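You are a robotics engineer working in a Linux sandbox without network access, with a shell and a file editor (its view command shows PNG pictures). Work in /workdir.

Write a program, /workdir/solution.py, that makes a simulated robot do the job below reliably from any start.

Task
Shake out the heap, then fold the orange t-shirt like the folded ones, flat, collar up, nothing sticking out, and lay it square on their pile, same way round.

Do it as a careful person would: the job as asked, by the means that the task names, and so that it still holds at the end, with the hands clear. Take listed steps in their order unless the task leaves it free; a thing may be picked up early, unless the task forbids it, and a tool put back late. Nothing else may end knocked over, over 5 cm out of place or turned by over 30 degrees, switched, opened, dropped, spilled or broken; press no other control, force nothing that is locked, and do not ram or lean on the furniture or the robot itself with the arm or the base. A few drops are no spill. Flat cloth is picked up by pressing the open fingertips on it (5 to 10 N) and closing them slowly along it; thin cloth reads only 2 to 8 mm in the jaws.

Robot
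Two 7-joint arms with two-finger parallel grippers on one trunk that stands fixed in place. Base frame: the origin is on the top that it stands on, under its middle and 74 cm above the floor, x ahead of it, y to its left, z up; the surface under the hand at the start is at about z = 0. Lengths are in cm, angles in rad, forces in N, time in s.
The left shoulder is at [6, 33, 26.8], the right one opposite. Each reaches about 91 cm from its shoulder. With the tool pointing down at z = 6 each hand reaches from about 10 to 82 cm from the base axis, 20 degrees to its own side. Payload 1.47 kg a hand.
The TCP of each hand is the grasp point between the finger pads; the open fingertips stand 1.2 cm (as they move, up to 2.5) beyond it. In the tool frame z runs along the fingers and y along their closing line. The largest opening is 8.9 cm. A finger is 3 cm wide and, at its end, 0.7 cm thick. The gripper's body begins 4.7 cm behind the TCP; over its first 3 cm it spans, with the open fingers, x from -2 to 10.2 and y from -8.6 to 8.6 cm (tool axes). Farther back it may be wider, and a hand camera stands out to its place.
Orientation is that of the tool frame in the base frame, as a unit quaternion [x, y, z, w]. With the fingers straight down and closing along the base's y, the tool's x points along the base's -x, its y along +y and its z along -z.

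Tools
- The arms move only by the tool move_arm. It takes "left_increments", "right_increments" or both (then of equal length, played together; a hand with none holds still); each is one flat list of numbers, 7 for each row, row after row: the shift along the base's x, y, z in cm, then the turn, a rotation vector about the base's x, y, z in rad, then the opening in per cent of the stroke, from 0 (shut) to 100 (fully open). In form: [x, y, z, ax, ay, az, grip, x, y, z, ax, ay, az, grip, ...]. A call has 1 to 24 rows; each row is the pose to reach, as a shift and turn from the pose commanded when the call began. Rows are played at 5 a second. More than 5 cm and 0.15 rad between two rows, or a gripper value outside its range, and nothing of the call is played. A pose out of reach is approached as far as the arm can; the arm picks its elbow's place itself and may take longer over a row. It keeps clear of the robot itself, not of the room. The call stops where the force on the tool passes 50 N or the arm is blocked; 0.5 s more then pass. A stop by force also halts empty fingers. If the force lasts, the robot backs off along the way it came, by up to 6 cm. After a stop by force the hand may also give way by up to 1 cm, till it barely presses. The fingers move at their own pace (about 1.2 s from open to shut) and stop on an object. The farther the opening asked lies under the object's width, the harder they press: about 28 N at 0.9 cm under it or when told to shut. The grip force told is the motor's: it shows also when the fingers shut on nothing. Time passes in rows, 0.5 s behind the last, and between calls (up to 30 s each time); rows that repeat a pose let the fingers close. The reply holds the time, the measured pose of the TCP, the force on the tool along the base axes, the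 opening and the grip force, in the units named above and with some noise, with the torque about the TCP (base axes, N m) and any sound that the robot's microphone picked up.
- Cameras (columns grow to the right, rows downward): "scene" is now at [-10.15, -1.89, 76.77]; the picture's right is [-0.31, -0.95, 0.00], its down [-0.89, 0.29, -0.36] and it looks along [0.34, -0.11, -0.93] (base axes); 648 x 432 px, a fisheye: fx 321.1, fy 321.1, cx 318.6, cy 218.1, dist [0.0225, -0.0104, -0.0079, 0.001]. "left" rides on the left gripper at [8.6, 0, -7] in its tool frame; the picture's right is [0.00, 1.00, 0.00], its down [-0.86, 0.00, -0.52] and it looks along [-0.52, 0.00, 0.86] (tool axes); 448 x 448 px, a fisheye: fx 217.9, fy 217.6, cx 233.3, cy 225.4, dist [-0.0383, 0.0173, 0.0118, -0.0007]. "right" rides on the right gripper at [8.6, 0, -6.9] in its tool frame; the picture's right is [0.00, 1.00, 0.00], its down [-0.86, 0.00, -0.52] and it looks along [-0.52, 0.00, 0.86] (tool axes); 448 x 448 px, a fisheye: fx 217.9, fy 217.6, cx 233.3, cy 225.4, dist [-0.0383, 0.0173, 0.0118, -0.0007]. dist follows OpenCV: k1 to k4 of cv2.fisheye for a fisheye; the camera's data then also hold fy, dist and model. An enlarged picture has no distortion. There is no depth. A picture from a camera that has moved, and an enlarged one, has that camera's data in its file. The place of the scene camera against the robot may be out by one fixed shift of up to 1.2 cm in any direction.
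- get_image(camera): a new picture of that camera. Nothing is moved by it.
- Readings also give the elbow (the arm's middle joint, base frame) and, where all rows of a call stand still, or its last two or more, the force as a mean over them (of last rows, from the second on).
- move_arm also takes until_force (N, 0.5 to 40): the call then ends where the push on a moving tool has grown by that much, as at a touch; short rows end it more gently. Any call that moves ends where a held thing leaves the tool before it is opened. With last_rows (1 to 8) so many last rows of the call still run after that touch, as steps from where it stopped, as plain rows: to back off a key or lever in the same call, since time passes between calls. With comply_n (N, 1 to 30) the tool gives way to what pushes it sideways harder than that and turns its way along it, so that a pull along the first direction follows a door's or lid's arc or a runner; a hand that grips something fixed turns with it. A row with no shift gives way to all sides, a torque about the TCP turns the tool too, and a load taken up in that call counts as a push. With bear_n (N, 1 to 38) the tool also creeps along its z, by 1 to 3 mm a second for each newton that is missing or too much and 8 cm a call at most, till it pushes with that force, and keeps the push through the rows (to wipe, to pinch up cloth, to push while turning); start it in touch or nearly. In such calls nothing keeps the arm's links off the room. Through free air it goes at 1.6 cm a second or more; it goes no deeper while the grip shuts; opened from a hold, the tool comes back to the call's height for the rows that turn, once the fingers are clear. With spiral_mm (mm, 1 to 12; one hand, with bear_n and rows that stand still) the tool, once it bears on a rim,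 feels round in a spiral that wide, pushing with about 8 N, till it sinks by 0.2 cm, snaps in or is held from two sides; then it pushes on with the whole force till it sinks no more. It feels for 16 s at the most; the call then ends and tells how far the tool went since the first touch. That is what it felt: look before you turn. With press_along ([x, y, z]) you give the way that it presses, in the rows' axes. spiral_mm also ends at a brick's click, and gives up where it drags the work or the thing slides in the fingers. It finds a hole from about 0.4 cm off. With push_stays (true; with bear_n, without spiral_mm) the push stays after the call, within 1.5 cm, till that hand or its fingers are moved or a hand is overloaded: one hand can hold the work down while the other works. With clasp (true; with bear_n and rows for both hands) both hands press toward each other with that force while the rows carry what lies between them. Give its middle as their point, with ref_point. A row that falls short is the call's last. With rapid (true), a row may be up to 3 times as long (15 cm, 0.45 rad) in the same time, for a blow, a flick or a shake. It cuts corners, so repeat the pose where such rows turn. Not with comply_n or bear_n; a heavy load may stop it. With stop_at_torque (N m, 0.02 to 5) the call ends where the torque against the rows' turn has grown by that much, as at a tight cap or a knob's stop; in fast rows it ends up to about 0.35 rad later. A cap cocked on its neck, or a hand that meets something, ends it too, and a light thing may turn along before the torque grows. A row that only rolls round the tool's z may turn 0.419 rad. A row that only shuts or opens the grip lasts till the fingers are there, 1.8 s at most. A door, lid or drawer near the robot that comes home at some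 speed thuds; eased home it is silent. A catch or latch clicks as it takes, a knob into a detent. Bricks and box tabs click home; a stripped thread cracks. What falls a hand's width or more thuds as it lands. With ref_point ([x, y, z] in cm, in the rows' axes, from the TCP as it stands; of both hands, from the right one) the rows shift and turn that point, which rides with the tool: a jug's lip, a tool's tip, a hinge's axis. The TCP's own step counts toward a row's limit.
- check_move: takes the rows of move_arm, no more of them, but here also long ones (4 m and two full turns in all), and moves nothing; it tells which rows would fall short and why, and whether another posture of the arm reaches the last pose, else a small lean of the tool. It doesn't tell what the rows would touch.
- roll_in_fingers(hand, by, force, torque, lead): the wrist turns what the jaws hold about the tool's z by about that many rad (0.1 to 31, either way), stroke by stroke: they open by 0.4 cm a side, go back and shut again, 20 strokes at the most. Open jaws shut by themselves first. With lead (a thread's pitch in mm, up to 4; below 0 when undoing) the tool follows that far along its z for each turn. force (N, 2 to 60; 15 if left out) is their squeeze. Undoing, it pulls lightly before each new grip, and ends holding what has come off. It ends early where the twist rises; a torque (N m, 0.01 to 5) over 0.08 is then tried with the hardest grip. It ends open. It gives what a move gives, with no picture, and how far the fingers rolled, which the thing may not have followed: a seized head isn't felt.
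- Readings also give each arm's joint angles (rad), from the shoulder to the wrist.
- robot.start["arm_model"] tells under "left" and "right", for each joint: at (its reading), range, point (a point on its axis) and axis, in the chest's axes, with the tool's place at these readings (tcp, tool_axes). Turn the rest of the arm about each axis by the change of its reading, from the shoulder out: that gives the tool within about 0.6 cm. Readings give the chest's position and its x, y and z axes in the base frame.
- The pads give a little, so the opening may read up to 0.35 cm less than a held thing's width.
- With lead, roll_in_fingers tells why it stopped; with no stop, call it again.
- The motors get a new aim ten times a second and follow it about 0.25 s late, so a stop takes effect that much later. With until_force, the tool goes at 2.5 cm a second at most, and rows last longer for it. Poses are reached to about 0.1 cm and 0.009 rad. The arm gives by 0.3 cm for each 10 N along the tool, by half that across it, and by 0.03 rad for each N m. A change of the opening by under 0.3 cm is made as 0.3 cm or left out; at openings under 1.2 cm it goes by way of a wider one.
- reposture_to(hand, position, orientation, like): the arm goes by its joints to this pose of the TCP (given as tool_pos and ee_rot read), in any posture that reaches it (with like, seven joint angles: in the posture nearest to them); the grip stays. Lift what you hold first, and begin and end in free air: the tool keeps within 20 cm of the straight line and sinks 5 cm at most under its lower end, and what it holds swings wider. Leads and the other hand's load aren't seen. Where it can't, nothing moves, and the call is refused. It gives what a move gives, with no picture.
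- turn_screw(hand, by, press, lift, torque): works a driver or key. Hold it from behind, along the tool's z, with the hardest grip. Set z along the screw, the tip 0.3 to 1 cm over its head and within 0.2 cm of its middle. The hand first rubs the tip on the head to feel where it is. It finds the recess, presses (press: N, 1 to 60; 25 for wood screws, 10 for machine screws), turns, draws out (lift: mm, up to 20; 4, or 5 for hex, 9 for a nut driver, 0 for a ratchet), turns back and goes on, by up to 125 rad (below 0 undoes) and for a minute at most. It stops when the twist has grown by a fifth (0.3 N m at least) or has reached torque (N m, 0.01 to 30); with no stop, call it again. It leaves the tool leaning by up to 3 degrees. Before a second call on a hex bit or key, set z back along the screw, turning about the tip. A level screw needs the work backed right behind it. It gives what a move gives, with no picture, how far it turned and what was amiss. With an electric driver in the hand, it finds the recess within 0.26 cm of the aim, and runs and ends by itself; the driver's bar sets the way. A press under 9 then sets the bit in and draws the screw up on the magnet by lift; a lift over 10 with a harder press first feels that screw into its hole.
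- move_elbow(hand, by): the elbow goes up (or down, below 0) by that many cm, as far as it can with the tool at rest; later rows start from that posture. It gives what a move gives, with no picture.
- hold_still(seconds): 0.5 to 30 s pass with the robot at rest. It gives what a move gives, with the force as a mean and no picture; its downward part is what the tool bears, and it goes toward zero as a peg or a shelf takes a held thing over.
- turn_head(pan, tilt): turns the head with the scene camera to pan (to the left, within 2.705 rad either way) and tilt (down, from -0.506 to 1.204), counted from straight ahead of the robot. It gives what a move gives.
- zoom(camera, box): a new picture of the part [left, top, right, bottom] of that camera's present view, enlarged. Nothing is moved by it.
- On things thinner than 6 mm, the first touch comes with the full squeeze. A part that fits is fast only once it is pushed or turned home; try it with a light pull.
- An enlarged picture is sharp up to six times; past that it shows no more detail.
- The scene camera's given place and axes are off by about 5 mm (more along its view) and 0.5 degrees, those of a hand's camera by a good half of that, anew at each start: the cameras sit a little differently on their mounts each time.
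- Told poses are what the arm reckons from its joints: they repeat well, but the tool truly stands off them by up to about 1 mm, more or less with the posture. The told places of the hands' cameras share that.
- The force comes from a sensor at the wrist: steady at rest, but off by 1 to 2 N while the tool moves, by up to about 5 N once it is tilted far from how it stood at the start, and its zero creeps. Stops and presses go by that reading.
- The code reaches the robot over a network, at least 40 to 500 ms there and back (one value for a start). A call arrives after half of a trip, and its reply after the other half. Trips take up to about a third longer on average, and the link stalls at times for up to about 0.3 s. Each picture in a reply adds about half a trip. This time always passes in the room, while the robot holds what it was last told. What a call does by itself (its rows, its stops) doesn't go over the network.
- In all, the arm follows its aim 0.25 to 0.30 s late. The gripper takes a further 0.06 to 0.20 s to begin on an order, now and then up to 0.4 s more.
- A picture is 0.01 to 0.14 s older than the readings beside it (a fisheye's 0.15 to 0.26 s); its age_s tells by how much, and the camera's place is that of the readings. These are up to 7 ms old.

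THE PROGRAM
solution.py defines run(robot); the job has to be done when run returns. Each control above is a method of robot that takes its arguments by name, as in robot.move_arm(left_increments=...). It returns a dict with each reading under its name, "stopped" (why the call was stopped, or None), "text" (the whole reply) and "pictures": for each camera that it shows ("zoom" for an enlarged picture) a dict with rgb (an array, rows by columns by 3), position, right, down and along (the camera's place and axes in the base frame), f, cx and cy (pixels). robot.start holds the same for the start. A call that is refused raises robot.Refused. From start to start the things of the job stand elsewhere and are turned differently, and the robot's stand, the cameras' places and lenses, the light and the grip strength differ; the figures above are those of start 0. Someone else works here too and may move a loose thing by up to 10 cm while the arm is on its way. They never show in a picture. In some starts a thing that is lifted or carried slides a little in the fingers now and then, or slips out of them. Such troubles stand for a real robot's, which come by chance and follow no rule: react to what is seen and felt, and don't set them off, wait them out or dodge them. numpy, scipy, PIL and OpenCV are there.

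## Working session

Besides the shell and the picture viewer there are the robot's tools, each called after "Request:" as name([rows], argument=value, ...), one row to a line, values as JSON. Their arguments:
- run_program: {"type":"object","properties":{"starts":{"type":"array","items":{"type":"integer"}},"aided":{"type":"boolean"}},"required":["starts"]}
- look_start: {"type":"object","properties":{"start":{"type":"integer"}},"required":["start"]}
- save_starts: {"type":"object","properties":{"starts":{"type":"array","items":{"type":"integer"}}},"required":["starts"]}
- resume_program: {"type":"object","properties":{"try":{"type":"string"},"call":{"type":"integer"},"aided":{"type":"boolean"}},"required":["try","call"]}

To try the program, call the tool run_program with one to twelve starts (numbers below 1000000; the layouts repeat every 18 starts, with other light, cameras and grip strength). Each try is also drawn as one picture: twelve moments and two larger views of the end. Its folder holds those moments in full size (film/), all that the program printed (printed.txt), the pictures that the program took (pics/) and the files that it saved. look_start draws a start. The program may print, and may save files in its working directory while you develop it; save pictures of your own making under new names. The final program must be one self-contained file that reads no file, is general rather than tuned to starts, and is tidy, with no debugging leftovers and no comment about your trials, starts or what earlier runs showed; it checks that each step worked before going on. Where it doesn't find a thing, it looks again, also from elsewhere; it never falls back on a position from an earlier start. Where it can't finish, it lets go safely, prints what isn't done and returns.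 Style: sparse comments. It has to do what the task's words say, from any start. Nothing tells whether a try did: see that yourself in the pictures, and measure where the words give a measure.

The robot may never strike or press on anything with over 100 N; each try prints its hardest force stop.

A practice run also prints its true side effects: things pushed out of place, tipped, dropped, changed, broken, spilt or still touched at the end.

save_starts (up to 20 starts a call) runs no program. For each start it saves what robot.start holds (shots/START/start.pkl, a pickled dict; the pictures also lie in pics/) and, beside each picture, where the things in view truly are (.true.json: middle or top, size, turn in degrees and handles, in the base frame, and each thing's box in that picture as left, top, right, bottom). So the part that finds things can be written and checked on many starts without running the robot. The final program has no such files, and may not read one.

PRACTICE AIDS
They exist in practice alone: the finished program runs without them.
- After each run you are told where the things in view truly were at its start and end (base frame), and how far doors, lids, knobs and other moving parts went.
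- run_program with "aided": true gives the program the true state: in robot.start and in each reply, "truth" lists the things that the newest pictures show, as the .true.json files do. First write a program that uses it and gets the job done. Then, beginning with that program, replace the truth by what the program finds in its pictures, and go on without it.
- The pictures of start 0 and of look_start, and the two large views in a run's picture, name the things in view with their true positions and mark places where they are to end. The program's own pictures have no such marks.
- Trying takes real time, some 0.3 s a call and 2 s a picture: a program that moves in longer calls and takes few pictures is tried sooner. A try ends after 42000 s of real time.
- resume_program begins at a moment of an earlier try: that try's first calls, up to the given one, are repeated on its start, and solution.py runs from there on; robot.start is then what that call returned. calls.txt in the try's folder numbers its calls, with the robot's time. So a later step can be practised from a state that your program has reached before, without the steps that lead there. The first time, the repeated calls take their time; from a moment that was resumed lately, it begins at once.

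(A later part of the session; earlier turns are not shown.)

View /workdir/pics/m.png

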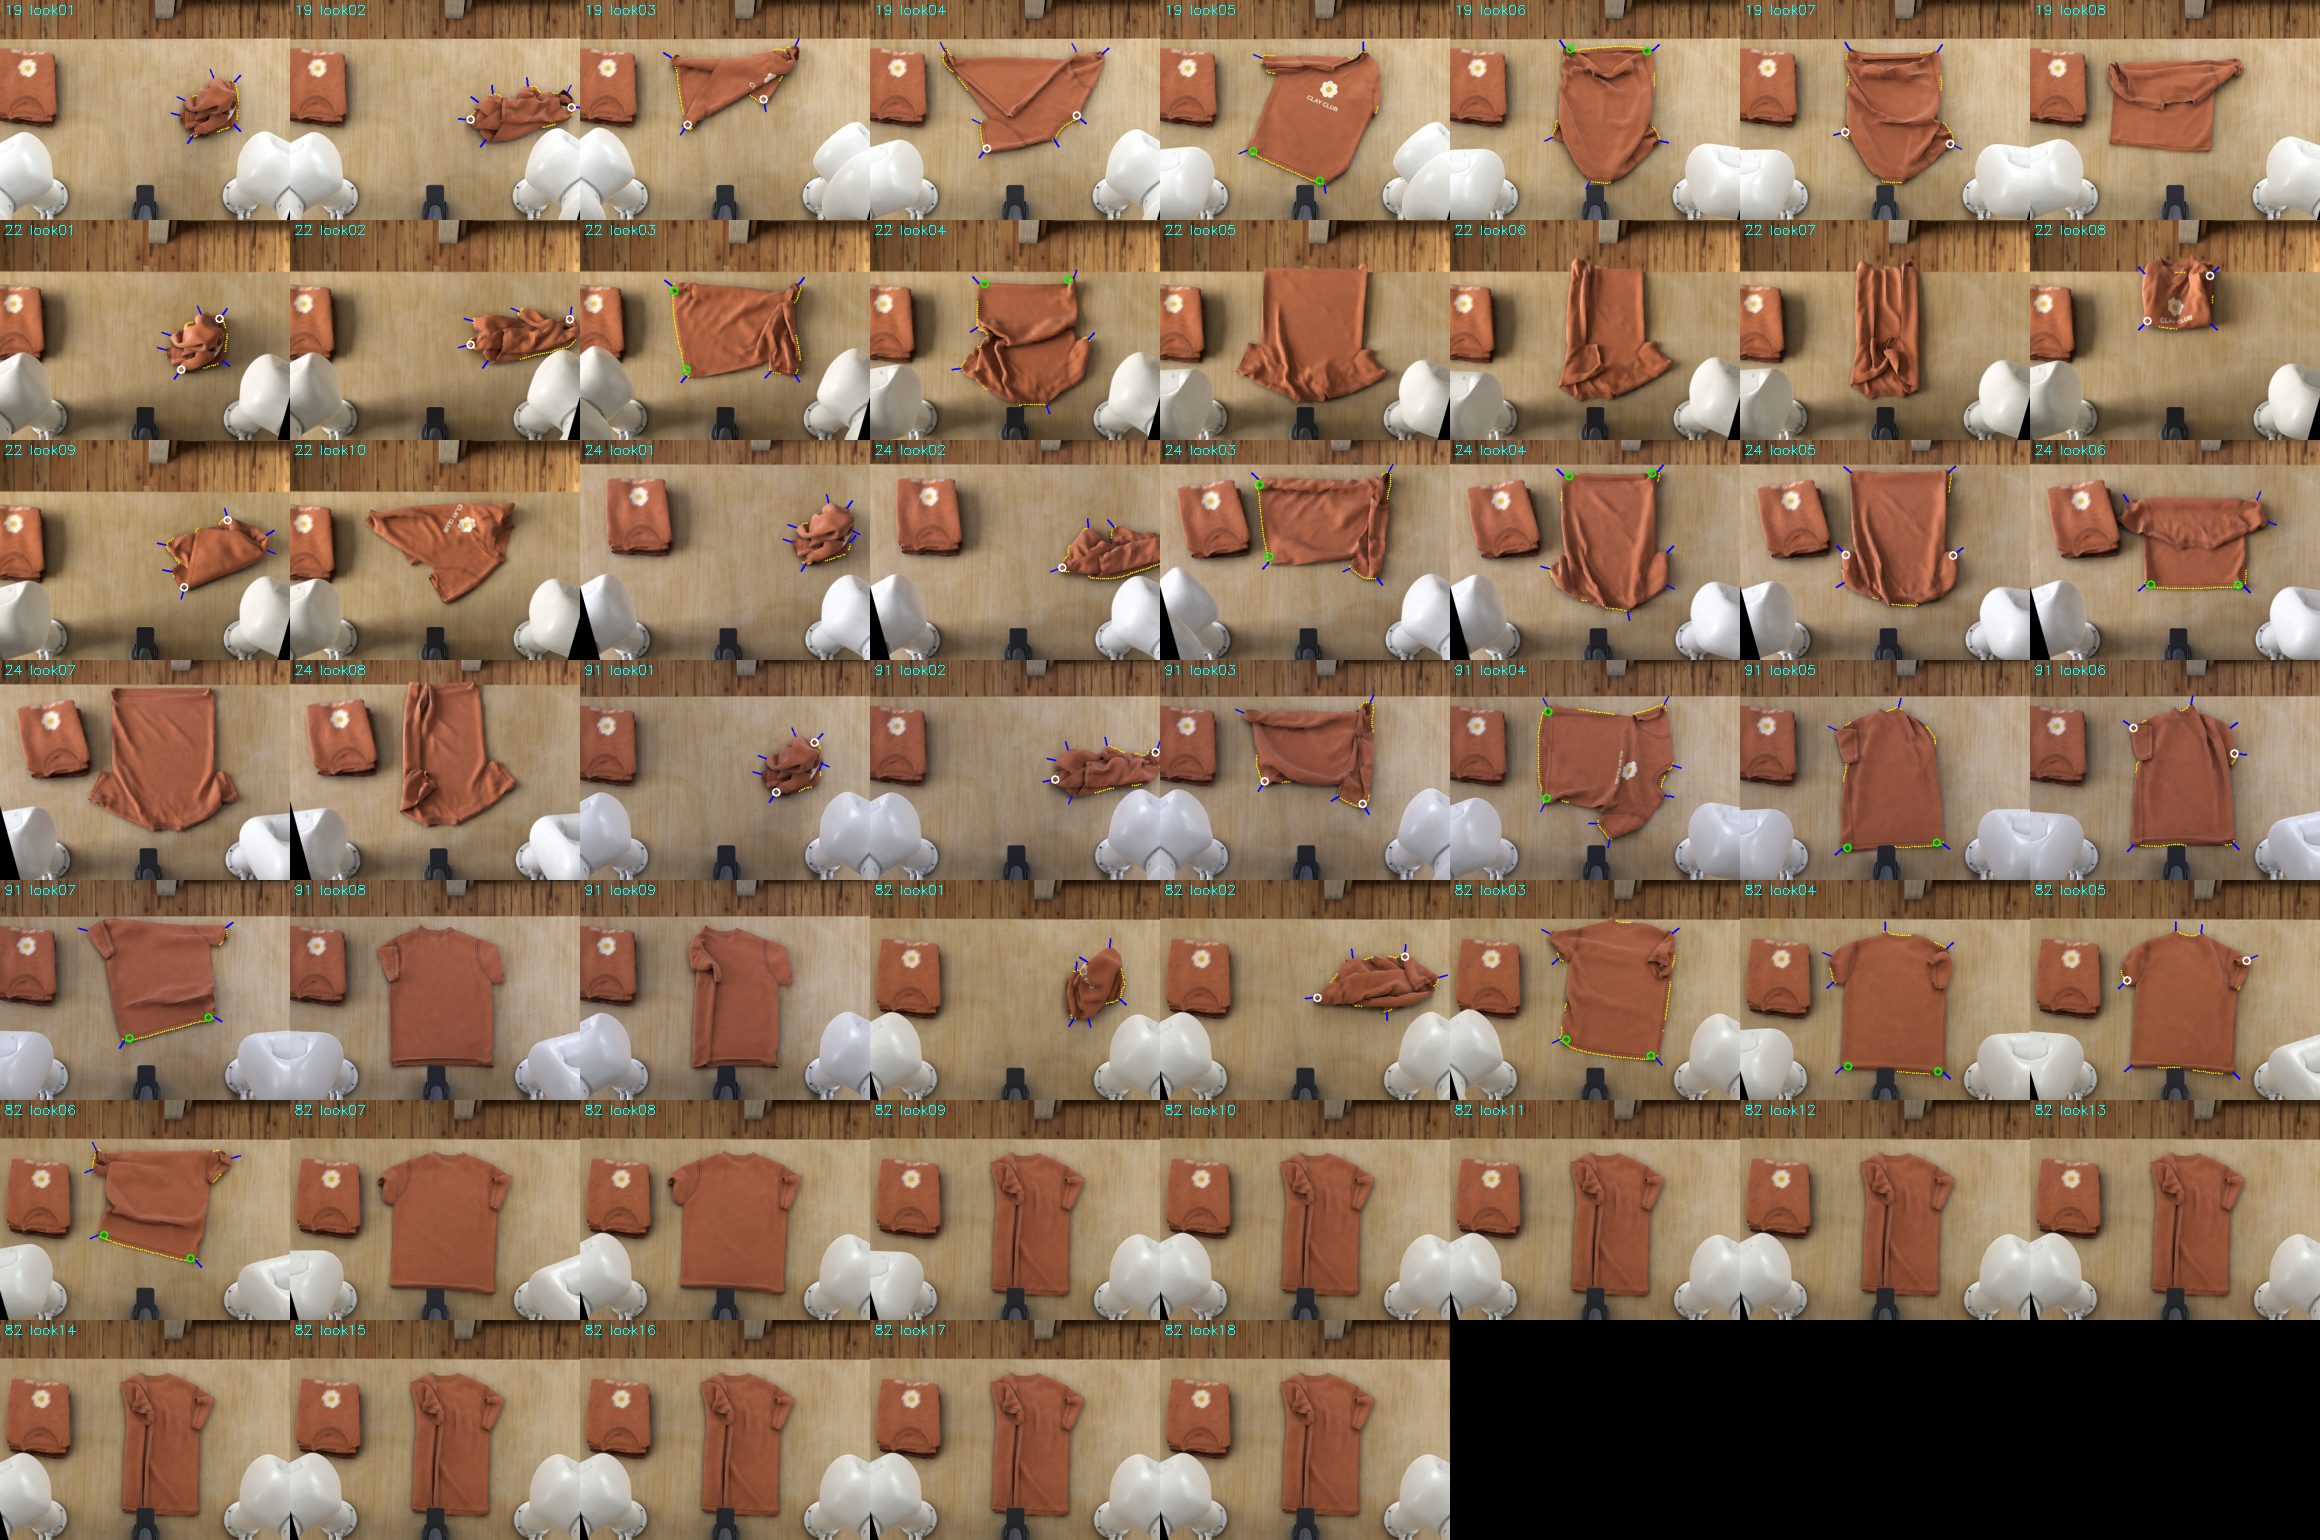

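```bash
cd /workdir; ls; ls dev; wc -l dev/*.py; ls runs | tail -15
```

```text
dev
log.txt
pics
runs
shots
solution.py
start0
base.py
base_old.py
base_r11.py
build.sh
dry.py
exp1.py
exp2.py
exp3.py
fake.py
fake2.py
fin.py
last.py
log.py
pinches.py
probe.py
replay.py
shape.py
shape_r11.py
sheet.py
solution_r11.py
solution_r12.py
t1.py
t2.py
t3.py
t4.py
t5.py
t6.py
t7.py
t8.py
work.py
work_old.py
work_r11.py
   261 dev/base.py
   262 dev/base_old.py
   271 dev/base_r11.py
    70 dev/dry.py
   190 dev/exp1.py
    37 dev/exp2.py
    42 dev/exp3.py
    54 dev/fake.py
    31 dev/fake2.py
    27 dev/fin.py
    11 dev/last.py
    79 dev/log.py
    34 dev/pinches.py
    15 dev/probe.py
    35 dev/replay.py
   153 dev/shape.py
   109 dev/shape_r11.py
    23 dev/sheet.py
   914 dev/solution_r11.py
  1004 dev/solution_r12.py
    20 dev/t1.py
    23 dev/t2.py
    30 dev/t3.py
    24 dev/t4.py
    17 dev/t5.py
    13 dev/t6.py
    12 dev/t7.py
    33 dev/t8.py
   469 dev/work.py
   127 dev/work_old.py
   420 dev/work_r11.py
  4810 total
011_start64
011_start70
011_start73
012_start19
012_start22
012_start24
012_start72
012_start80
012_start81
012_start82
012_start86
012_start87
012_start88
012_start89
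012_start91
```

```bash
cd /workdir; cat dev/base.py
```

```text
import time
from itertools import combinations
import numpy as np
import cv2
from scipy import ndimage
from scipy.spatial import cKDTree
from scipy.spatial.transform import Rotation as Rot

HANDS = ("left", "right")
SIDE = {"left": 1, "right": -1}
OTHER = {"left": "right", "right": "left"}
PI = np.pi
UP = np.array([0, 0, 1.0])
TIP = 2.5 * UP
PLUMB = np.zeros(3)
STROKE = 0.0888
PPC, X_TOP, Y_LEFT, ROWS, COLS = 5, 78.0, 74.0, 400, 750
GRID = np.stack(np.meshgrid(X_TOP - np.arange(ROWS) / PPC, Y_LEFT - np.arange(COLS) / PPC, indexing="ij"), -1)


def vec(p, z):
    return np.array([p[0], p[1], z], float)


def unit(v):
    return np.asarray(v, float) / (np.linalg.norm(v) + 1e-9)


def perp(v):
    return np.array([-v[1], v[0]])


def angle(v):
    return np.arctan2(v[1], v[0])


def heading(a):
    return np.array([np.cos(a), np.sin(a)])


def wrap(a):
    return (a + PI) % (2 * PI) - PI


def to_px(p):
    p = np.asarray(p, float)
    return np.stack([(Y_LEFT - p[..., 1]) * PPC, (X_TOP - p[..., 0]) * PPC], -1)


def to_xy(q):
    q = np.asarray(q, float)
    return np.stack([X_TOP - q[..., 1] / PPC, Y_LEFT - q[..., 0] / PPC], -1)


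def disc(cm):
    n = 2 * int(round(cm * PPC)) + 1
    return cv2.getStructuringElement(cv2.MORPH_ELLIPSE, (n, n))


def morph(mask, op, cm):
    return cv2.morphologyEx(mask.astype(np.uint8), op, disc(cm)) > 0


def project(pic, pts):
    d = np.asarray(pts, float) - np.asarray(pic["position"])
    x, y, z = d @ np.asarray(pic["right"]), d @ np.asarray(pic["down"]), d @ np.asarray(pic["along"])
    if pic.get("model") == "fisheye":
        r = np.hypot(x, y) + 1e-9
        t = np.arctan2(r, z)
        k, t2 = pic["dist"], t * t
        s = np.where(t < 1.3, t * (1 + t2 * (k[0] + t2 * (k[1] + t2 * (k[2] + t2 * k[3])))) / r, 1e3)
    else:
        s = 1 / np.maximum(z, 1e-3)
    return np.stack([pic["cx"] + pic["f"] * x * s, pic["cy"] + pic.get("fy", pic["f"]) * y * s], -1)


def top_view(pic, z):
    uv = project(pic, np.dstack([GRID, np.full((ROWS, COLS), z)])).astype(np.float32)
    return cv2.remap(pic["rgb"], uv[..., 0], uv[..., 1], cv2.INTER_LINEAR)


def chroma(rgb, blur=0.8):
    v = np.log(cv2.GaussianBlur(rgb.astype(np.float32), (0, 0), blur) + 3)
    return v[..., 0] - v[..., 1], v[..., 1] - v[..., 2]


def wood_level(rgb, where):
    red, yellow = chroma(rgb)
    ok = where & (rgb[..., 1] > 35) & (red < 0.38) & (yellow > 0.15)
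    return float(np.median(red[ok])), float(np.median(yellow[ok]))


def find_table(rgb):
    core = (GRID[..., 0] > 22) & (GRID[..., 0] < 52) & (np.abs(GRID[..., 1]) < 48)
    r0, y0 = wood_level(rgb, core)
    red, yellow = chroma(rgb, 1.2)
    wood = morph((np.abs(red - r0) < 0.085) & (np.abs(yellow - y0) < 0.11) & (rgb[..., 1] > 35), cv2.MORPH_OPEN, 0.8)
    labels, n = ndimage.label(wood)
    keep = np.flatnonzero(np.bincount(labels[core], minlength=n + 1)[1:] > 20 * PPC**2) + 1
    wood = np.isin(labels, keep)
    sides = []
    for axis, sign, span in ((0, 1, (-50, 50)), (1, 1, (25, 52)), (1, -1, (25, 52))):
        reach = np.where(wood, sign * GRID[..., axis], -1e3).max(axis)
        along = GRID[0, :, 1] if axis == 0 else GRID[:, 0, 0]
        ok = (along > span[0]) & (along < span[1]) & (reach > 0)
        t, d = along[ok], reach[ok]
        tries = [(np.sum(np.abs(d - k * t - c) < 0.4), k, c) for k in np.linspace(-0.03, 0.03, 7) for c in (d - k * t)[::6] if c > d.max() - 14]
        _, k, c = max(tries)
        near = np.abs(d - k * t - c) < 0.5
        sides.append(np.polyfit(t[near], d[near], 1))
    x, y = GRID[..., 0], GRID[..., 1]
    inset = np.minimum.reduce([np.polyval(sides[0], y) - x, np.polyval(sides[1], x) - y, np.polyval(sides[2], x) + y])
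    return inset, float(sides[0][1]), float(np.polyval(sides[1], 40)), -float(np.polyval(sides[2], 40))


def blobs(mask, least=25):
    labels, n = ndimage.label(mask)
    sizes = np.bincount(labels.ravel())[1:]
    return [labels == i + 1 for i in np.argsort(-sizes) if sizes[i] > least * PPC**2]


def area(mask):
    return mask.sum() / PPC**2


def outline(mask):
    cs, _ = cv2.findContours(mask.astype(np.uint8), cv2.RETR_EXTERNAL, cv2.CHAIN_APPROX_NONE)
    return to_xy(max(cs, key=len)[:, 0])


def down(yaw, lean=PLUMB):
    return Rot.from_rotvec(lean) * Rot.from_rotvec([0, 0, yaw]) * Rot.from_quat([0, 1, 0, 0])


def split(rot, guess):
    """The yaw (nearest to a guess) and the lean that `down` turns into this orientation."""
    z = -rot.apply(UP)
    lean = unit(np.cross(UP, z)) * np.arccos(np.clip(z[2], -1, 1))
    y = (Rot.from_rotvec(-lean) * rot).apply([0, 1, 0])
    return guess + wrap(np.arctan2(-y[0], y[1]) - guess), lean


def touch_height(grip, lean):
    """Height of the tip point when the fingers, this far open and leaning, meet the table."""
    return 1.5 * np.sin(np.linalg.norm(lean)) - 1.3 * (grip / 100) ** 3


class Chain:
    def __init__(self, model, chest):
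        self.at, self.range = np.array(model["at"]), np.array(model["range"])
        self.point, self.axis = np.array(model["point"]) + chest, np.array(model["axis"])
        self.tcp, self.axes = np.array(model["tcp"]) + chest, np.array(model["tool_axes"]).T

    def forward(self, q):
        R, t, points, axes = np.eye(3), np.zeros(3), [], []
        for p, a, d in zip(self.point, self.axis, q - self.at):
            points.append(R @ p + t)
            axes.append(R @ a)
            Q = cv2.Rodrigues(a * d)[0]
            R, t = R @ Q, R @ (p - Q @ p) + t
        return R @ self.tcp + t, R @ self.axes, np.array(points), np.array(axes)

    def solve(self, pos, rot, q):
        """Joint angles for a pose, with the third joint kept as in q; also the error left."""
        q, goal = np.array(q, float), rot.as_matrix()
        for _ in range(40):
            p, R, points, axes = self.forward(q)
            err = np.r_[pos - p, 25 * cv2.Rodrigues(goal @ R.T)[0].ravel()]
            if np.linalg.norm(err) < 0.05:
                break
            J = np.hstack([np.cross(axes, p - points), 25 * axes]).T
            J[:, 2] = 0
            dq = J.T @ np.linalg.solve(J @ J.T + 2 * np.eye(6), err)
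            q = np.clip(q + dq * min(1, 0.5 / np.abs(dq).max()), self.range[:, 0] + 0.04, self.range[:, 1] - 0.04)
        return q, np.linalg.norm(err)


class Arms:
    def __init__(self, robot):
        self.robot, self.r = robot, robot.start
        self.grip = {h: 0.0 if self.r[h + "_grasp_force"] > 5 else min(self.r[h + "_opening"] / STROKE, 100) for h in HANDS}
        self.yaw = {h: PI * SIDE[h] for h in HANDS}
        self.chain = {h: Chain(MODEL(robot)[h], np.array(self.r["chest position"])) for h in HANDS}

    def pos(self, h):
        return self.r[h + "_tool_pos"] + self.rot(h).apply(TIP)

    def rot(self, h):
        return Rot.from_quat(self.r[h + "_ee_rot"])

    def azimuth(self, h, p):
        return angle(np.asarray(p)[:2] - self.chain[h].point[0, :2])

    def attitude(self, h):
        return split(self.rot(h), self.yaw[h])

    def yaw_for(self, h, p, closing, like=PI):
        """The wrist turn that closes along a direction, nearest to `like` within the wrist's range."""
        mid = self.azimuth(h, p) + SIDE[h] * like
        return mid + wrap(2 * (angle(closing) - PI / 2 - mid)) / 2

    def slack(self, h, p, lean):
        """How far the wrist is inside the arm's inner and outer reach."""
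        axis = Rot.from_rotvec(lean).apply(UP)
        d = p + 27.2 * axis - self.chain[h].point[0]
        along = d @ axis
        reach = np.hypot(along, np.linalg.norm(d - along * axis) - 7.6)
        return min(reach - 14.5, 62.5 - reach)

    def lean_for(self, h, points, axis, like=PLUMB):
        """The lean, changed as little as may be about an axis, with which the hand reaches all the points."""
        tries = [like + vec(unit(axis) * t, 0) for t in sorted(np.arange(-0.9, 0.91, 0.05), key=abs)]
        return max(tries, key=lambda lean: min(0, *(self.slack(h, p, lean) for p in points)))

    def reposture(self, h, pos, yaw):
        az, tcp = self.azimuth(h, pos), pos - down(yaw).apply(TIP)
        like = self.chain[h].solve(tcp, down(yaw), [-SIDE[h] * az, 0, 0, 2, 0, 1, SIDE[h] * (yaw - az) - PI])[0]
        self.r = self.robot.reposture_to(hand=h, position=tcp.tolist(), orientation=down(yaw).as_quat().tolist(), like=like.tolist())
        self.yaw[h] = yaw

    def holds(self, h):
        return self.grip[h] == 0 and self.r[h + "_opening"] > 0.1

    def play(self, rows, **kw):
        """rows: for each hand a list of (position, yaw, grip, lean). Tells whether all of them were played."""
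        n = len(next(iter(rows.values())))
        size = int(np.ceil(n / np.ceil(n / 24)))
        for i in range(0, n, size):
            part, args = {h: seq[i:i + size] for h, seq in rows.items()}, {}
            for h, seq in part.items():
                p0, r0 = np.array(self.r[h + "_tool_pos"]), self.rot(h).inv()
                poses = [(p, down(yaw, lean), g) for p, yaw, g, lean in seq]
                args[h + "_increments"] = [round(float(v), 4) for p, r, g in poses for v in (*(p - r.apply(TIP) - p0), *(r * r0).as_rotvec(), g)]
            self.r = self.robot.move_arm(**args, **kw)
            for h, seq in part.items():
                _, self.yaw[h], self.grip[h], _ = min(seq[::-1], key=lambda row: round(np.linalg.norm(row[0] - self.pos(h)) + 10 * (down(row[1], row[3]) * self.rot(h).inv()).magnitude()))
            if self.r["stopped"] or any(np.linalg.norm((seq[-1][0] - self.pos(h))[:2 if "bear_n" in kw else 3]) > 2 for h, seq in part.items()):
                return False
        return True

    def go(self, ways, step=4.4, turn=0.13, hold=0, **kw):
        """ways: for each hand a list of (position, yaw, grip, lean); None or a missing entry keeps the value."""
        rows, cur = {h: [] for h in ways}, {}
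        for h in ways:
            yaw, lean = self.attitude(h)
            cur[h] = [self.pos(h), yaw, self.grip[h], lean]
        for k in range(len(next(iter(ways.values())))):
            nxt, n = {}, 1
            for h in ways:
                nxt[h] = [c if v is None else np.asarray(v, float) for c, v in zip(cur[h], list(ways[h][k]) + [None] * 3)]
                swing = np.hypot(nxt[h][1] - cur[h][1], np.linalg.norm(nxt[h][3] - cur[h][3])) + 0.3 * abs(nxt[h][1] - cur[h][1]) * np.linalg.norm(nxt[h][3] + cur[h][3])
                n = max(n, int(np.ceil(np.linalg.norm(nxt[h][0] - cur[h][0]) / step)), int(np.ceil(swing / turn)))
            for h in ways:
                for i in range(1, n + 1):
                    p, yaw, g, lean = (a + (b - a) * i / n for a, b in zip(cur[h], nxt[h]))
                    rows[h].append((p, float(yaw), float(g), lean))
            cur = nxt
        return self.play({h: seq + seq[-1:] * hold for h, seq in rows.items()}, **kw)

    def fast(self, ways, step=13, **kw):
        return self.go(ways, step=step, turn=0.4, rapid=True, **kw)
```

```bash
cd /workdir; cat dev/shape.py
```

```text
HALF = np.array([(0, 0), (18.25, 0), (18.25, 29.7), (22.1, 28.1), (28.1, 38.1), (15.5, 46.0), (6.3, 50.3), (3.5, 49.1), (0, 48.8)])
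SIDE_SEAM, LENGTH, CUFF = HALF[1, 0], HALF[:, 1].max(), HALF[3:5].mean(0)
DAISY = 4.4
SHAKE = (6, -5, -5, 6) * 2 + (0,)


def trace(poly, step=1.0):
    """Evenly spaced points round a closed polygon."""
    poly = np.vstack([poly, poly[:1]])
    s = np.r_[0, np.cumsum(np.linalg.norm(np.diff(poly, axis=0), axis=1))]
    return np.stack([np.interp(np.arange(0, s[-1], step), s, c) for c in poly.T], -1)


SHIRT = trace(np.vstack([HALF, HALF[-2:0:-1] * [-1, 1]]))


def sample(image, p):
    c, r = np.moveaxis(np.round(to_px(p)).astype(int), -1, 0)
    return image[np.clip(r, 0, ROWS - 1), np.clip(c, 0, COLS - 1)]


def paint(poly):
    return cv2.fillPoly(np.zeros((ROWS, COLS), np.uint8), [np.round(to_px(poly)).astype(np.int32)], 1) > 0


def centre(mask):
    return GRID[mask].mean(0)


class Frame:
    """Axes on the table: b along the direction `turn`, a across it."""

    def __init__(self, origin, turn):
        self.lay(origin, turn)

    def lay(self, origin, turn):
        self.o, self.turn = np.asarray(origin, float), turn
        self.v = heading(turn)
        self.u = -perp(self.v)

    def at(self, a, b):
        return self.o + np.multiply.outer(a, self.u) + np.multiply.outer(b, self.v)

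    def of(self, p):
        return np.stack([(p - self.o) @ self.u, (p - self.o) @ self.v], -1)

    def fit(self, model, edge, blind):
        """The frame that lays the model on the edge, and each model point's miss (0 where hidden)."""
        tree, f = cKDTree(edge), self
        for soft in np.repeat((4, 2, 1, 0.6), 8):
            p = f.at(*model.T)
            d, i = tree.query(p)
            w = ~sample(blind, p) / (1 + (d / soft) ** 2) ** 2 + 1e-9
            cp, cq = np.average(p, 0, w), np.average(edge[i], 0, w)
            a, b = p - cp, edge[i] - cq
            t = np.arctan2(w @ (a[:, 0] * b[:, 1] - a[:, 1] * b[:, 0]), w @ (a * b).sum(1))
            f = Frame(cq + (f.o - cp) * np.cos(t) + perp(f.o - cp) * np.sin(t), f.turn + t)
        p = f.at(*model.T)
        return f, tree.query(p)[0] * ~sample(blind, p)


class View:
    """A picture laid out on the plane at height z, and what in it is cloth or robot."""

    def __init__(self, pic, z, inset, margin=0.5):
        rgb, eye = top_view(pic, z), np.asarray(pic["position"])
        ground = eye[:2] + (GRID - eye[:2]) * eye[2] / (eye[2] - z)
        self.seen = morph(rgb.max(2) > 8, cv2.MORPH_ERODE, 0.4) & (sample(inset, ground) > margin)
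        r0, y0 = wood_level(rgb, self.seen)
        self.red, yellow = chroma(rgb)
        orange = morph(self.seen & (rgb[..., 0] > 14) & (self.red > r0 + 0.21), cv2.MORPH_OPEN, 0.3)
        bright = self.seen & (rgb[..., 1] > 0.7 * np.median(rgb[self.seen & ~orange, 1]))
        white = self.seen & (rgb[..., 1] > 70) & (self.red + yellow < r0 + y0 - 0.2)
        self.robot = morph(morph(white & ~ndimage.binary_fill_holes(orange), cv2.MORPH_OPEN, 2), cv2.MORPH_DILATE, 1)
        ink = bright & (white | (self.red - yellow > r0 - y0 + 0.15)) & morph(orange, cv2.MORPH_DILATE, 2.5) & ~self.robot
        self.cloth = ndimage.binary_fill_holes(orange | morph(orange | ink, cv2.MORPH_OPEN, 0.6))

    def daisy(self, mask):
        """Middle of the print on a piece of cloth, if it shows."""
        pale = (self.red < np.median(self.red[mask]) - 0.27) & morph(mask, cv2.MORPH_ERODE, 0.6)
        found = blobs(morph(ndimage.binary_fill_holes(pale), cv2.MORPH_OPEN, 1), 6)
        return centre(found[0]) if found else None

    def piece(self, p):
        """The piece of cloth nearest to a point, and its print."""
        found = blobs(self.cloth, 100)
        if not found:
            return None, None
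        mask = min(found, key=lambda m: np.linalg.norm(centre(m) - p))
        return mask, self.daisy(mask)


class Packet(Frame):
    """A folded shirt: the origin is its middle and b runs from the collar to the fold."""

    def __init__(self, mask, spot):
        hull = paint(cv2.convexHull(outline(mask).astype(np.float32))[:, 0])
        mask = mask | hull & (np.linalg.norm(GRID - spot, axis=-1) < 10)  # the lettering can pass for table
        edge = trace(outline(mask), 0.3)
        turn = -np.radians(cv2.minAreaRect(to_px(edge).astype(np.float32))[2])
        o = centre(mask)
        turn += np.round(wrap(angle(spot - o) - turn) / (PI / 2)) * PI / 2
        for _ in range(3):
            self.lay(o, turn)
            ab, at, slope = self.of(edge), np.zeros((2, 2)), []
            for axis in (0, 1):
                for k, sign in enumerate((-1, 1)):
                    t, d = ab[(sign * ab[:, axis] > 0) & (np.abs(ab[:, 1 - axis]) < 0.75 * np.abs(ab[:, 1 - axis]).max())].T[[1 - axis, axis]]
                    at[axis, k] = np.median(d)
                    slope.append(np.polyfit(t, d, 1)[0] * (2 * axis - 1))
            o, turn = self.at(*at.mean(1)), turn + np.median(slope)
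        self.lay(o, turn)
        self.size = at[:, 1] - at[:, 0]
        beyond = (np.abs(self.of(edge)) - self.size / 2).max(1)
        self.bulge, self.dent, self.spot = beyond.max(), -np.percentile(beyond, 8), self.of(spot)


class Rim:
    """The outline of a crumpled shirt: its convex corners, and where a stitched hem runs along it."""
    STEP = 0.25

    def __init__(self, mask, pic):
        self.edge = edge = ndimage.gaussian_filter1d(trace(outline(mask), self.STEP), 1.5, axis=0, mode="wrap")
        chord = lambda n: (edge - np.roll(edge, n, 0)) / (np.linalg.norm(edge - np.roll(edge, n, 0), axis=1, keepdims=True) + 1e-6)
        inward = (chord(4) - chord(-4))[:, ::-1] * [-0.5, 0.5]
        inward *= 1 if sample(mask, edge + inward).mean() > 0.5 else -1
        across = edge[:, None] + inward[:, None] * np.arange(0.6, 2.35, 0.1)[:, None]
        uv = project(pic, np.dstack([across, np.full(across.shape[:2], 0.4)])).astype(np.float32)
        shade = cv2.remap(np.log(pic["rgb"][..., 0].astype(np.float32) + 5), uv[..., 0], uv[..., 1], cv2.INTER_LINEAR)
        shade = ndimage.gaussian_filter1d(shade, 2, axis=0, mode="wrap")
        line = (np.minimum(shade[:, :-8], shade[:, 8:]) - shade[:, 4:-4]).max(1)
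        self.stitched = ndimage.median_filter(line, 15, mode="wrap") > 0.04
        self.out = chord(16) + chord(-16)
        self.sharp = sharp = np.linalg.norm(self.out, axis=1) * ((self.out * inward).sum(1) < 0)
        self.corners = np.flatnonzero((sharp == ndimage.maximum_filter1d(sharp, 33, mode="wrap")) & (sharp >= min(0.65, 0.8 * sharp.max())))

    def run(self, i, n):
        """The longest stitched stretch within n steps from point i."""
        labels, _ = ndimage.label(self.stitched[(i + np.sign(n) * np.arange(abs(n))) % len(self.edge)])
        return np.bincount(labels)[1:].max(initial=0) * self.STEP

    def on_hem(self, i):
        """Whether a stitched edge longer than a cuff ends at this corner."""
        return max(self.run(i, 70), self.run(i, -70)) > 14

    def hem(self, i, j):
        """How much of the straight edge between two corners is bottom hem."""
        half = len(self.edge) // 2
        n, d = (j - i + half) % len(self.edge) - half, np.linalg.norm(self.edge[i] - self.edge[j])
        run = self.run(i, n)
        return run / d if 24 < d < 39.5 and abs(n) * self.STEP < 1.25 * d and run > 14 else 0
```

```bash
cd /workdir; sed -n 1,250p dev/work.py
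```

```text
class Retry(Exception):
    """A step went wrong: let go, look again and carry on from what is seen."""


class Job:
    def __init__(self, robot):
        self.robot, self.arms = robot, Arms(robot)
        self.shift, self.pile, self.pans = np.zeros(2), None, [0, 0.25, -0.25, 0.5, 0]
        self.frame, self.folded, self.laid = None, (), None
        self.held, self.hem_holds, self.shakes, self.trust = [], 0, 0, False

    # Seeing

    def zoom(self, points):
        uv = project(self.scene, np.c_[points - self.shift, np.zeros(len(points))])
        box = [*np.maximum(uv.min(0), 0), *np.minimum(uv.max(0), self.scene["rgb"].shape[1::-1])]
        pic = self.robot.zoom(camera="scene", box=[int(v) for v in box])["pictures"]["zoom"]
        return {**pic, "position": pic["position"] + vec(self.shift, 0)}

    def overview(self):
        return self.zoom(np.array([(5, 35), (5, -45), (self.far + 2, self.left - 8), (self.far + 2, self.right), (30, self.right), (25, self.left - 8)]))

    def hand_picture(self, h):
        """A hand camera's picture with the fingers blacked out."""
        pic = self.robot.get_image(camera=h)["pictures"][h]
        v, u = np.mgrid[:pic["rgb"].shape[0], :pic["rgb"].shape[1]]
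        du, dv = (u - pic["cx"]) / pic["f"], (v - pic["cy"]) / pic["f"]
        clear = (dv < 0.05 + np.clip(np.abs(du) - 0.45, 0, 0.25)) & (np.hypot(du, dv) < 0.98)
        return {**pic, "rgb": pic["rgb"] * clear[..., None]}

    def from_above(self, points):
        pics = []
        for p in points:
            self.arms.fast({"left": [(vec(p - [5, 0], 29), PI, None, PLUMB)]}, hold=2)
            pics.append(self.hand_picture("left"))
        self.park(["left"], 0)
        return pics

    def set_table(self):
        self.inset, self.far, self.left, self.right = find_table(top_view({**self.scene, "position": self.scene["position"] + vec(self.shift, 0)}, 0))

    def survey(self):
        """Turns the head to a view not tried yet and finds the table and the pile in it."""
        while self.pans:
            self.robot.turn_head(pan=self.pans.pop(0), tilt=1.1)
            self.scene = self.robot.get_image(camera="scene")["pictures"]["scene"]
            self.set_table()
            if self.find_pile():
                return True
        return False

    def find_pile(self):
        """Measures the pile with the left hand's camera and sets the scene camera right by its print."""
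        scene = self.overview()
        view = View(scene, 3, self.inset)
        boxy = lambda m: area(m) / np.prod(cv2.minAreaRect(outline(m).astype(np.float32))[1])
        fits = boxy if self.pile is None else lambda m: -np.linalg.norm(centre(m) - self.pile.o)
        found = [m for m in blobs(view.cloth, 300) if area(m) < 750 and boxy(m) > 0.8 and view.daisy(m) is not None]
        if not found:
            return False
        p = centre(max(found, key=fits))
        pics = self.from_above([p - [0, 6], p + [0, 6]])
        piece = lambda pic, z: View(pic, z, self.inset).piece(p)
        spots = [piece(pic, z)[1] for z in (2, 6) for pic in pics]
        if any(spot is None for spot in spots):
            return False
        low, high = (spots[0] - spots[1])[1], (spots[2] - spots[3])[1]
        share = low / (low - high)
        self.height, spot = 2 + 4 * share, spots[0] + (spots[2] - spots[0]) * share
        self.pile = Packet(np.logical_and(*(piece(pic, self.height - 1)[0] for pic in pics)), spot)
        self.half = self.pile.size[0] / 2 + P.get("wider", 0.2)
        error = spot - piece(scene, self.height)[1]
        self.shift = self.shift + error
        self.set_table()
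        self.pile_mask = piece({**scene, "position": scene["position"] + vec(error, 0)}, 0.4)[0]
        log("pile", self.pile.o, np.degrees(self.pile.turn) + 90, self.pile.size, self.height, "shift", self.shift, "table", self.far, self.left, self.right)  #dev
        return True

    def look(self):
        """Finds the shirt on the table; measures the pile anew if that has been moved."""
        self.view = view = View(pic := self.overview(), 0.4, self.inset)
        bare = self.pile_mask & view.seen & ~view.cloth & ~morph(view.robot, cv2.MORPH_DILATE, 2)
        if area(morph(bare, cv2.MORPH_OPEN, 0.4)) > 10 and self.find_pile():
            self.view = view = View(pic := self.overview(), 0.4, self.inset)
        by_pile = morph(self.pile_mask, cv2.MORPH_DILATE, 1.5)
        self.blind = morph(~view.seen | by_pile, cv2.MORPH_DILATE, 0.8) | view.robot
        found = blobs(morph(view.cloth & ~by_pile, cv2.MORPH_OPEN, 0.6), 130)
        self.mask = found[0] if found else None
        dev_look(self, pic)  #dev

    def register(self, points):
        """Where the hands' cameras see the cloth round their points, against the last look."""
        n, m, cloth = 14 * PPC, 4 * PPC, self.view.cloth
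        edge = cv2.GaussianBlur(morph(cloth, cv2.MORPH_GRADIENT, 1).astype(np.float32), (0, 0), PPC) + 0.1
        shifts = (m - np.stack(np.mgrid[:2 * m + 1, :2 * m + 1], -1)) / PPC
        scores = {}
        for h, p in points.items():
            near = View(self.hand_picture(h), 0.4, self.inset, 1.0)
            w = np.exp(-((GRID - p) ** 2).sum(-1) / 72) * edge * ~self.blind
            c, r = np.round(to_px(p)).astype(int) + n + m
            cut = lambda a, k: np.pad(a.astype(np.float32), n + m)[r - k:r + k + 1, c - k:c + k + 1]
            agree = cv2.matchTemplate(cut((2.0 * near.cloth - 1) * near.seen, n + m), cut((2.0 * cloth - 1) * w, n), cv2.TM_CCORR)
            scores[h] = agree / (cv2.matchTemplate(cut(near.seen, n + m), cut(w, n), cv2.TM_CCORR) + 1e-3)
        best = lambda score, about, pull: shifts.reshape(-1, 2)[np.argmax(score - pull * ((shifts - about) ** 2).sum(-1))]
        both = np.mean(list(scores.values()), 0)
        common = best(both, 0, 0.012)
        log("register", common, round(float(both.max()), 2), {h: (best(s, common, 0.04), round(float(s.max()), 2)) for h, s in scores.items()})  #dev
        self.trust = not self.trust and (both.max() < 0.65 or np.linalg.norm(common) > 2.6)
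        if self.trust:
            raise Retry("the shirt is not where it was seen")
        return {h: best(score, common, 0.04) for h, score in scores.items()}

    # Hands

    def park_pose(self, h):
        return np.array([29, 46 * SIDE[h], 28.0]), PI * SIDE[h]

    def gate(self, p):
        """A way point that keeps a hand off its own arm's base."""
        return np.array([max(p[0], 24), p[1], max(p[2], 14)])

    def park(self, hands=HANDS, lift=10):
        A = self.arms
        ways, tight = {}, any(A.pos(h)[0] < 18 for h in hands)
        for h in hands:
            p, (yaw, lean) = A.pos(h), A.attitude(h)
            p = p + Rot.from_rotvec(lean).apply(UP * lift * (p[2] < 25))
            ways[h] = [(p,)] * 2 * (lift > 0) + [(self.gate(p),)] * tight + [(*self.park_pose(h), 50, PLUMB)]
        A.fast(ways)
        for h in hands:
            if abs(A.r[h + "_joint angles"][2]) > 0.7 or np.linalg.norm(A.pos(h) - self.park_pose(h)[0]) > 2:
                A.reposture(h, *self.park_pose(h))

    def move(self, ways, **kw):
        """A move with cloth in the hands."""
        A = self.arms
        if not A.go(ways, **kw) and "until_force" not in kw:
            raise Retry("a move was cut short")
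        if not all(A.holds(h) for h in ways):
            raise Retry("the cloth slipped out")

    def pinch(self, grasps, grip, z=0.0):
        """grasps: hand -> (point, yaw, lean). Takes the cloth there and gives the fingertips' places."""
        A = self.arms
        tight = any(p[0] < 18 for p, _, _ in grasps.values())
        above = {h: [(q, yaw, grip, lean) for q in [self.gate(vec(p, z + 12))] * tight + [vec(p, z + 12)]] for h, (p, yaw, lean) in grasps.items()}
        if not A.fast(above, hold=1):
            raise Retry("a hand did not get there")
        d = dict.fromkeys(grasps, 0) if z else self.register({h: g[0] for h, g in grasps.items()})
        if not A.go({h: [(vec(p + d[h], z + touch_height(grip, lean) + 0.4),)] for h, (p, _, lean) in grasps.items()}, step=3):
            raise Retry("a hand did not get down")
        if P.get("two"):  #dev
            A.go({h: [(None,)] * (3 + int(2 * z)) for h in grasps}, bear_n=6)  #dev
            A.go({h: [(A.pos(h) - UP * P["two"], None, 0)] for h in grasps})  #dev
        else:  #dev
            A.go({h: [(None,)] * (3 + int(2 * z)) + [(None, None, 0)] for h in grasps}, bear_n=7)
        if not all(A.holds(h) for h in grasps):
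            raise Retry("the fingers missed the cloth")
        return {h: A.pos(h) for h in grasps}

    def grasp(self, h, p, closing, like=PI, also=()):
        A = self.arms
        return p, A.yaw_for(h, p, closing, like), A.lean_for(h, [vec(q, z) for q in (p, *also) for z in (0, 12)], closing)

    def let_go(self, sweep, grip=50):
        """Opens the hands and wipes each held edge flat along its sweep."""
        A = self.arms
        A.go({h: [(None, None, grip), (A.pos(h) + vec(d, 0),), (A.pos(h) + vec(d, 3),)] for h, d in sweep.items()}, step=2.1)
        if P.get("snap"):  #dev
            dev_snap(self, list(sweep))  #dev
        self.park(list(sweep))

    def share(self, p, q):
        """Which hand takes which point, so that the arms keep apart, and how well."""
        def room(points):
            l, r = (np.linspace(self.arms.chain[h].point[0, :2], points[h], 12) for h in HANDS)
            stretch = max(np.linalg.norm(line[-1] - line[0]) for line in (l, r))
            return np.linalg.norm(l[:, None] - r, axis=-1).min() - 3 * max(stretch - 74, 0)
        points = max(({"left": p, "right": q}, {"left": q, "right": p}), key=room)
        return points, room(points)

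    def on_table(self, p, way, margin=1.2):
        """The first point from p along a way that lies this far inside the table's edge."""
        return next((q for q in p + np.outer(np.arange(0, 12, 0.25), way) if sample(self.inset, q) > margin), p)

    # Folding

    def turn_over(self, at, reach, way, z, apex, sweep, pull=0.0):
        """Carries a held edge along an arc over a fold line that lies `reach` away."""
        ways = {h: [] for h in at}
        if pull > 0:
            at = {h: p - vec(way * pull, 0) for h, p in at.items()}
            ways = {h: [(p + UP,)] for h, p in at.items()}
        for t in np.linspace(0, 1, 7)[1:]:
            s = 0.3 * (1 - np.cos(PI * t)) + 0.4 * t
            for h, p in at.items():
                ways[h].append((p + vec(way * 2 * reach[h] * s, z * t + apex * reach[h] * np.sin(PI * t)),))
        self.move(ways, step=3 + max(reach.values()) / 20, hold=1)
        self.let_go({h: way * sweep for h in at})

    def cuff(self, f, s):
        """How far out a sleeve reaches."""
        a = np.arange(15, CUFF[0] + 0.1, 0.1)
        return a[sample(self.mask | self.blind, f.at(s * a, CUFF[1]))].max(initial=15)

    def fold_side(self, f, s):
        grip, depth, way = 55, 3.0, -s * f.u
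        gap = grip * STROKE
        at_hem = self.on_table(f.at(s * (SIDE_SEAM - depth + gap / 2), 4 + f.hem), f.v, 2.2)
        at_cuff = f.at(s * (max(self.cuff(f, s), 17) - depth + gap / 2), CUFF[1])
        points, _ = self.share(at_cuff, at_hem)
        reach = {h: s * f.of(p)[0] - gap / 2 - self.half for h, p in points.items()}
        pull = 0 if self.folded or f.v[0] > 0 else np.clip(f.at(0, 42)[1] * np.sign(way[1]) - 1, 0, 6)
        at = self.pinch({h: self.grasp(h, p, way, also=[p - way * pull, p + way * 2 * reach[h]]) for h, p in points.items()}, grip)
        self.frame, self.folded = Frame(f.o - way * (gap / 2 + pull), f.turn), (*self.folded, s)
        self.turn_over(at, reach, way, 0.8, 0.7, 4.5, pull)

    def fold_half(self, f):
        grip, both = 65, np.array([-8, 8])
        gap = grip * STROKE
        free = lambda p: sample(self.inset, p) > 1.2 and p[0] + 1.3 * max(abs(p[1]) - 3, 0) > 10.7
        b = next((b for b in np.arange(LENGTH - 5.1, 38, -0.5) if all(map(free, f.at(both, b + gap / 2)))), 38)
        points, _ = self.share(*f.at(both, b + gap / 2))
        at = self.pinch({h: self.grasp(h, p, f.v, 1.6 * PI) for h, p in points.items()}, grip)
        self.frame = Frame(f.at(0, gap / 2), f.turn)
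        self.turn_over(at, dict.fromkeys(at, b - 24.5 - f.hem / 4), -f.v, 1.6, 0.8, LENGTH - b + P.get("half_sweep", 0.5))

    def tow(self, k):
        """Tows the folded shirt by its fold until it lies the same way round as the pile, handy for both arms."""
        h, grip, radius = "right", 60, P.get("radius", 17)
        turn = wrap(self.pile.turn - k.turn - 0.7) + 0.7
        p = k.at(0, k.size[1] / 2 - P.get("tow_depth", 4) + grip * STROKE / 2)
        start = p - k.v * radius
        goal = np.array([min(self.far - 7, 52) - radius, -7])
        first = start + k.v * np.clip((goal - start) @ k.v, 2, 30)
        goal = goal if abs(turn) > 1 else first + np.clip(goal - first, -4, 4)
        path = [(first + (goal - first) * t + heading(k.turn + turn * t) * radius, turn * t) for t in np.linspace(0, 1, 2 + int(abs(turn) / 0.125))]
        _, yaw, _ = grasp = self.grasp(h, p, k.v, PI + turn / 2)
        at = self.pinch({h: grasp}, grip)[h]
        self.move({h: [(at + vec(q - p, P.get("tow_lift", 1.0)), yaw + t) for q, t in path]}, step=3.5, turn=0.14, hold=1)
        self.let_go({h: heading(k.turn + turn) * 4})

    def carry(self, k, z0, goal, z1):
        """Hangs the folded shirt from the corners of its open end and lays it down elsewhere, fold first."""
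        A, grip, depth = self.arms, 60, P.get("depth", 3.5)
        across, drop = k.size[0] / 2 - 2.4, k.size[1] - 1 - depth
        points = {h: k.at(-SIDE[h] * across, depth - k.size[1] / 2 - grip * STROKE / 2) for h in HANDS}
        like = {"left": 1.6 * PI, "right": 0.7 * PI}
```

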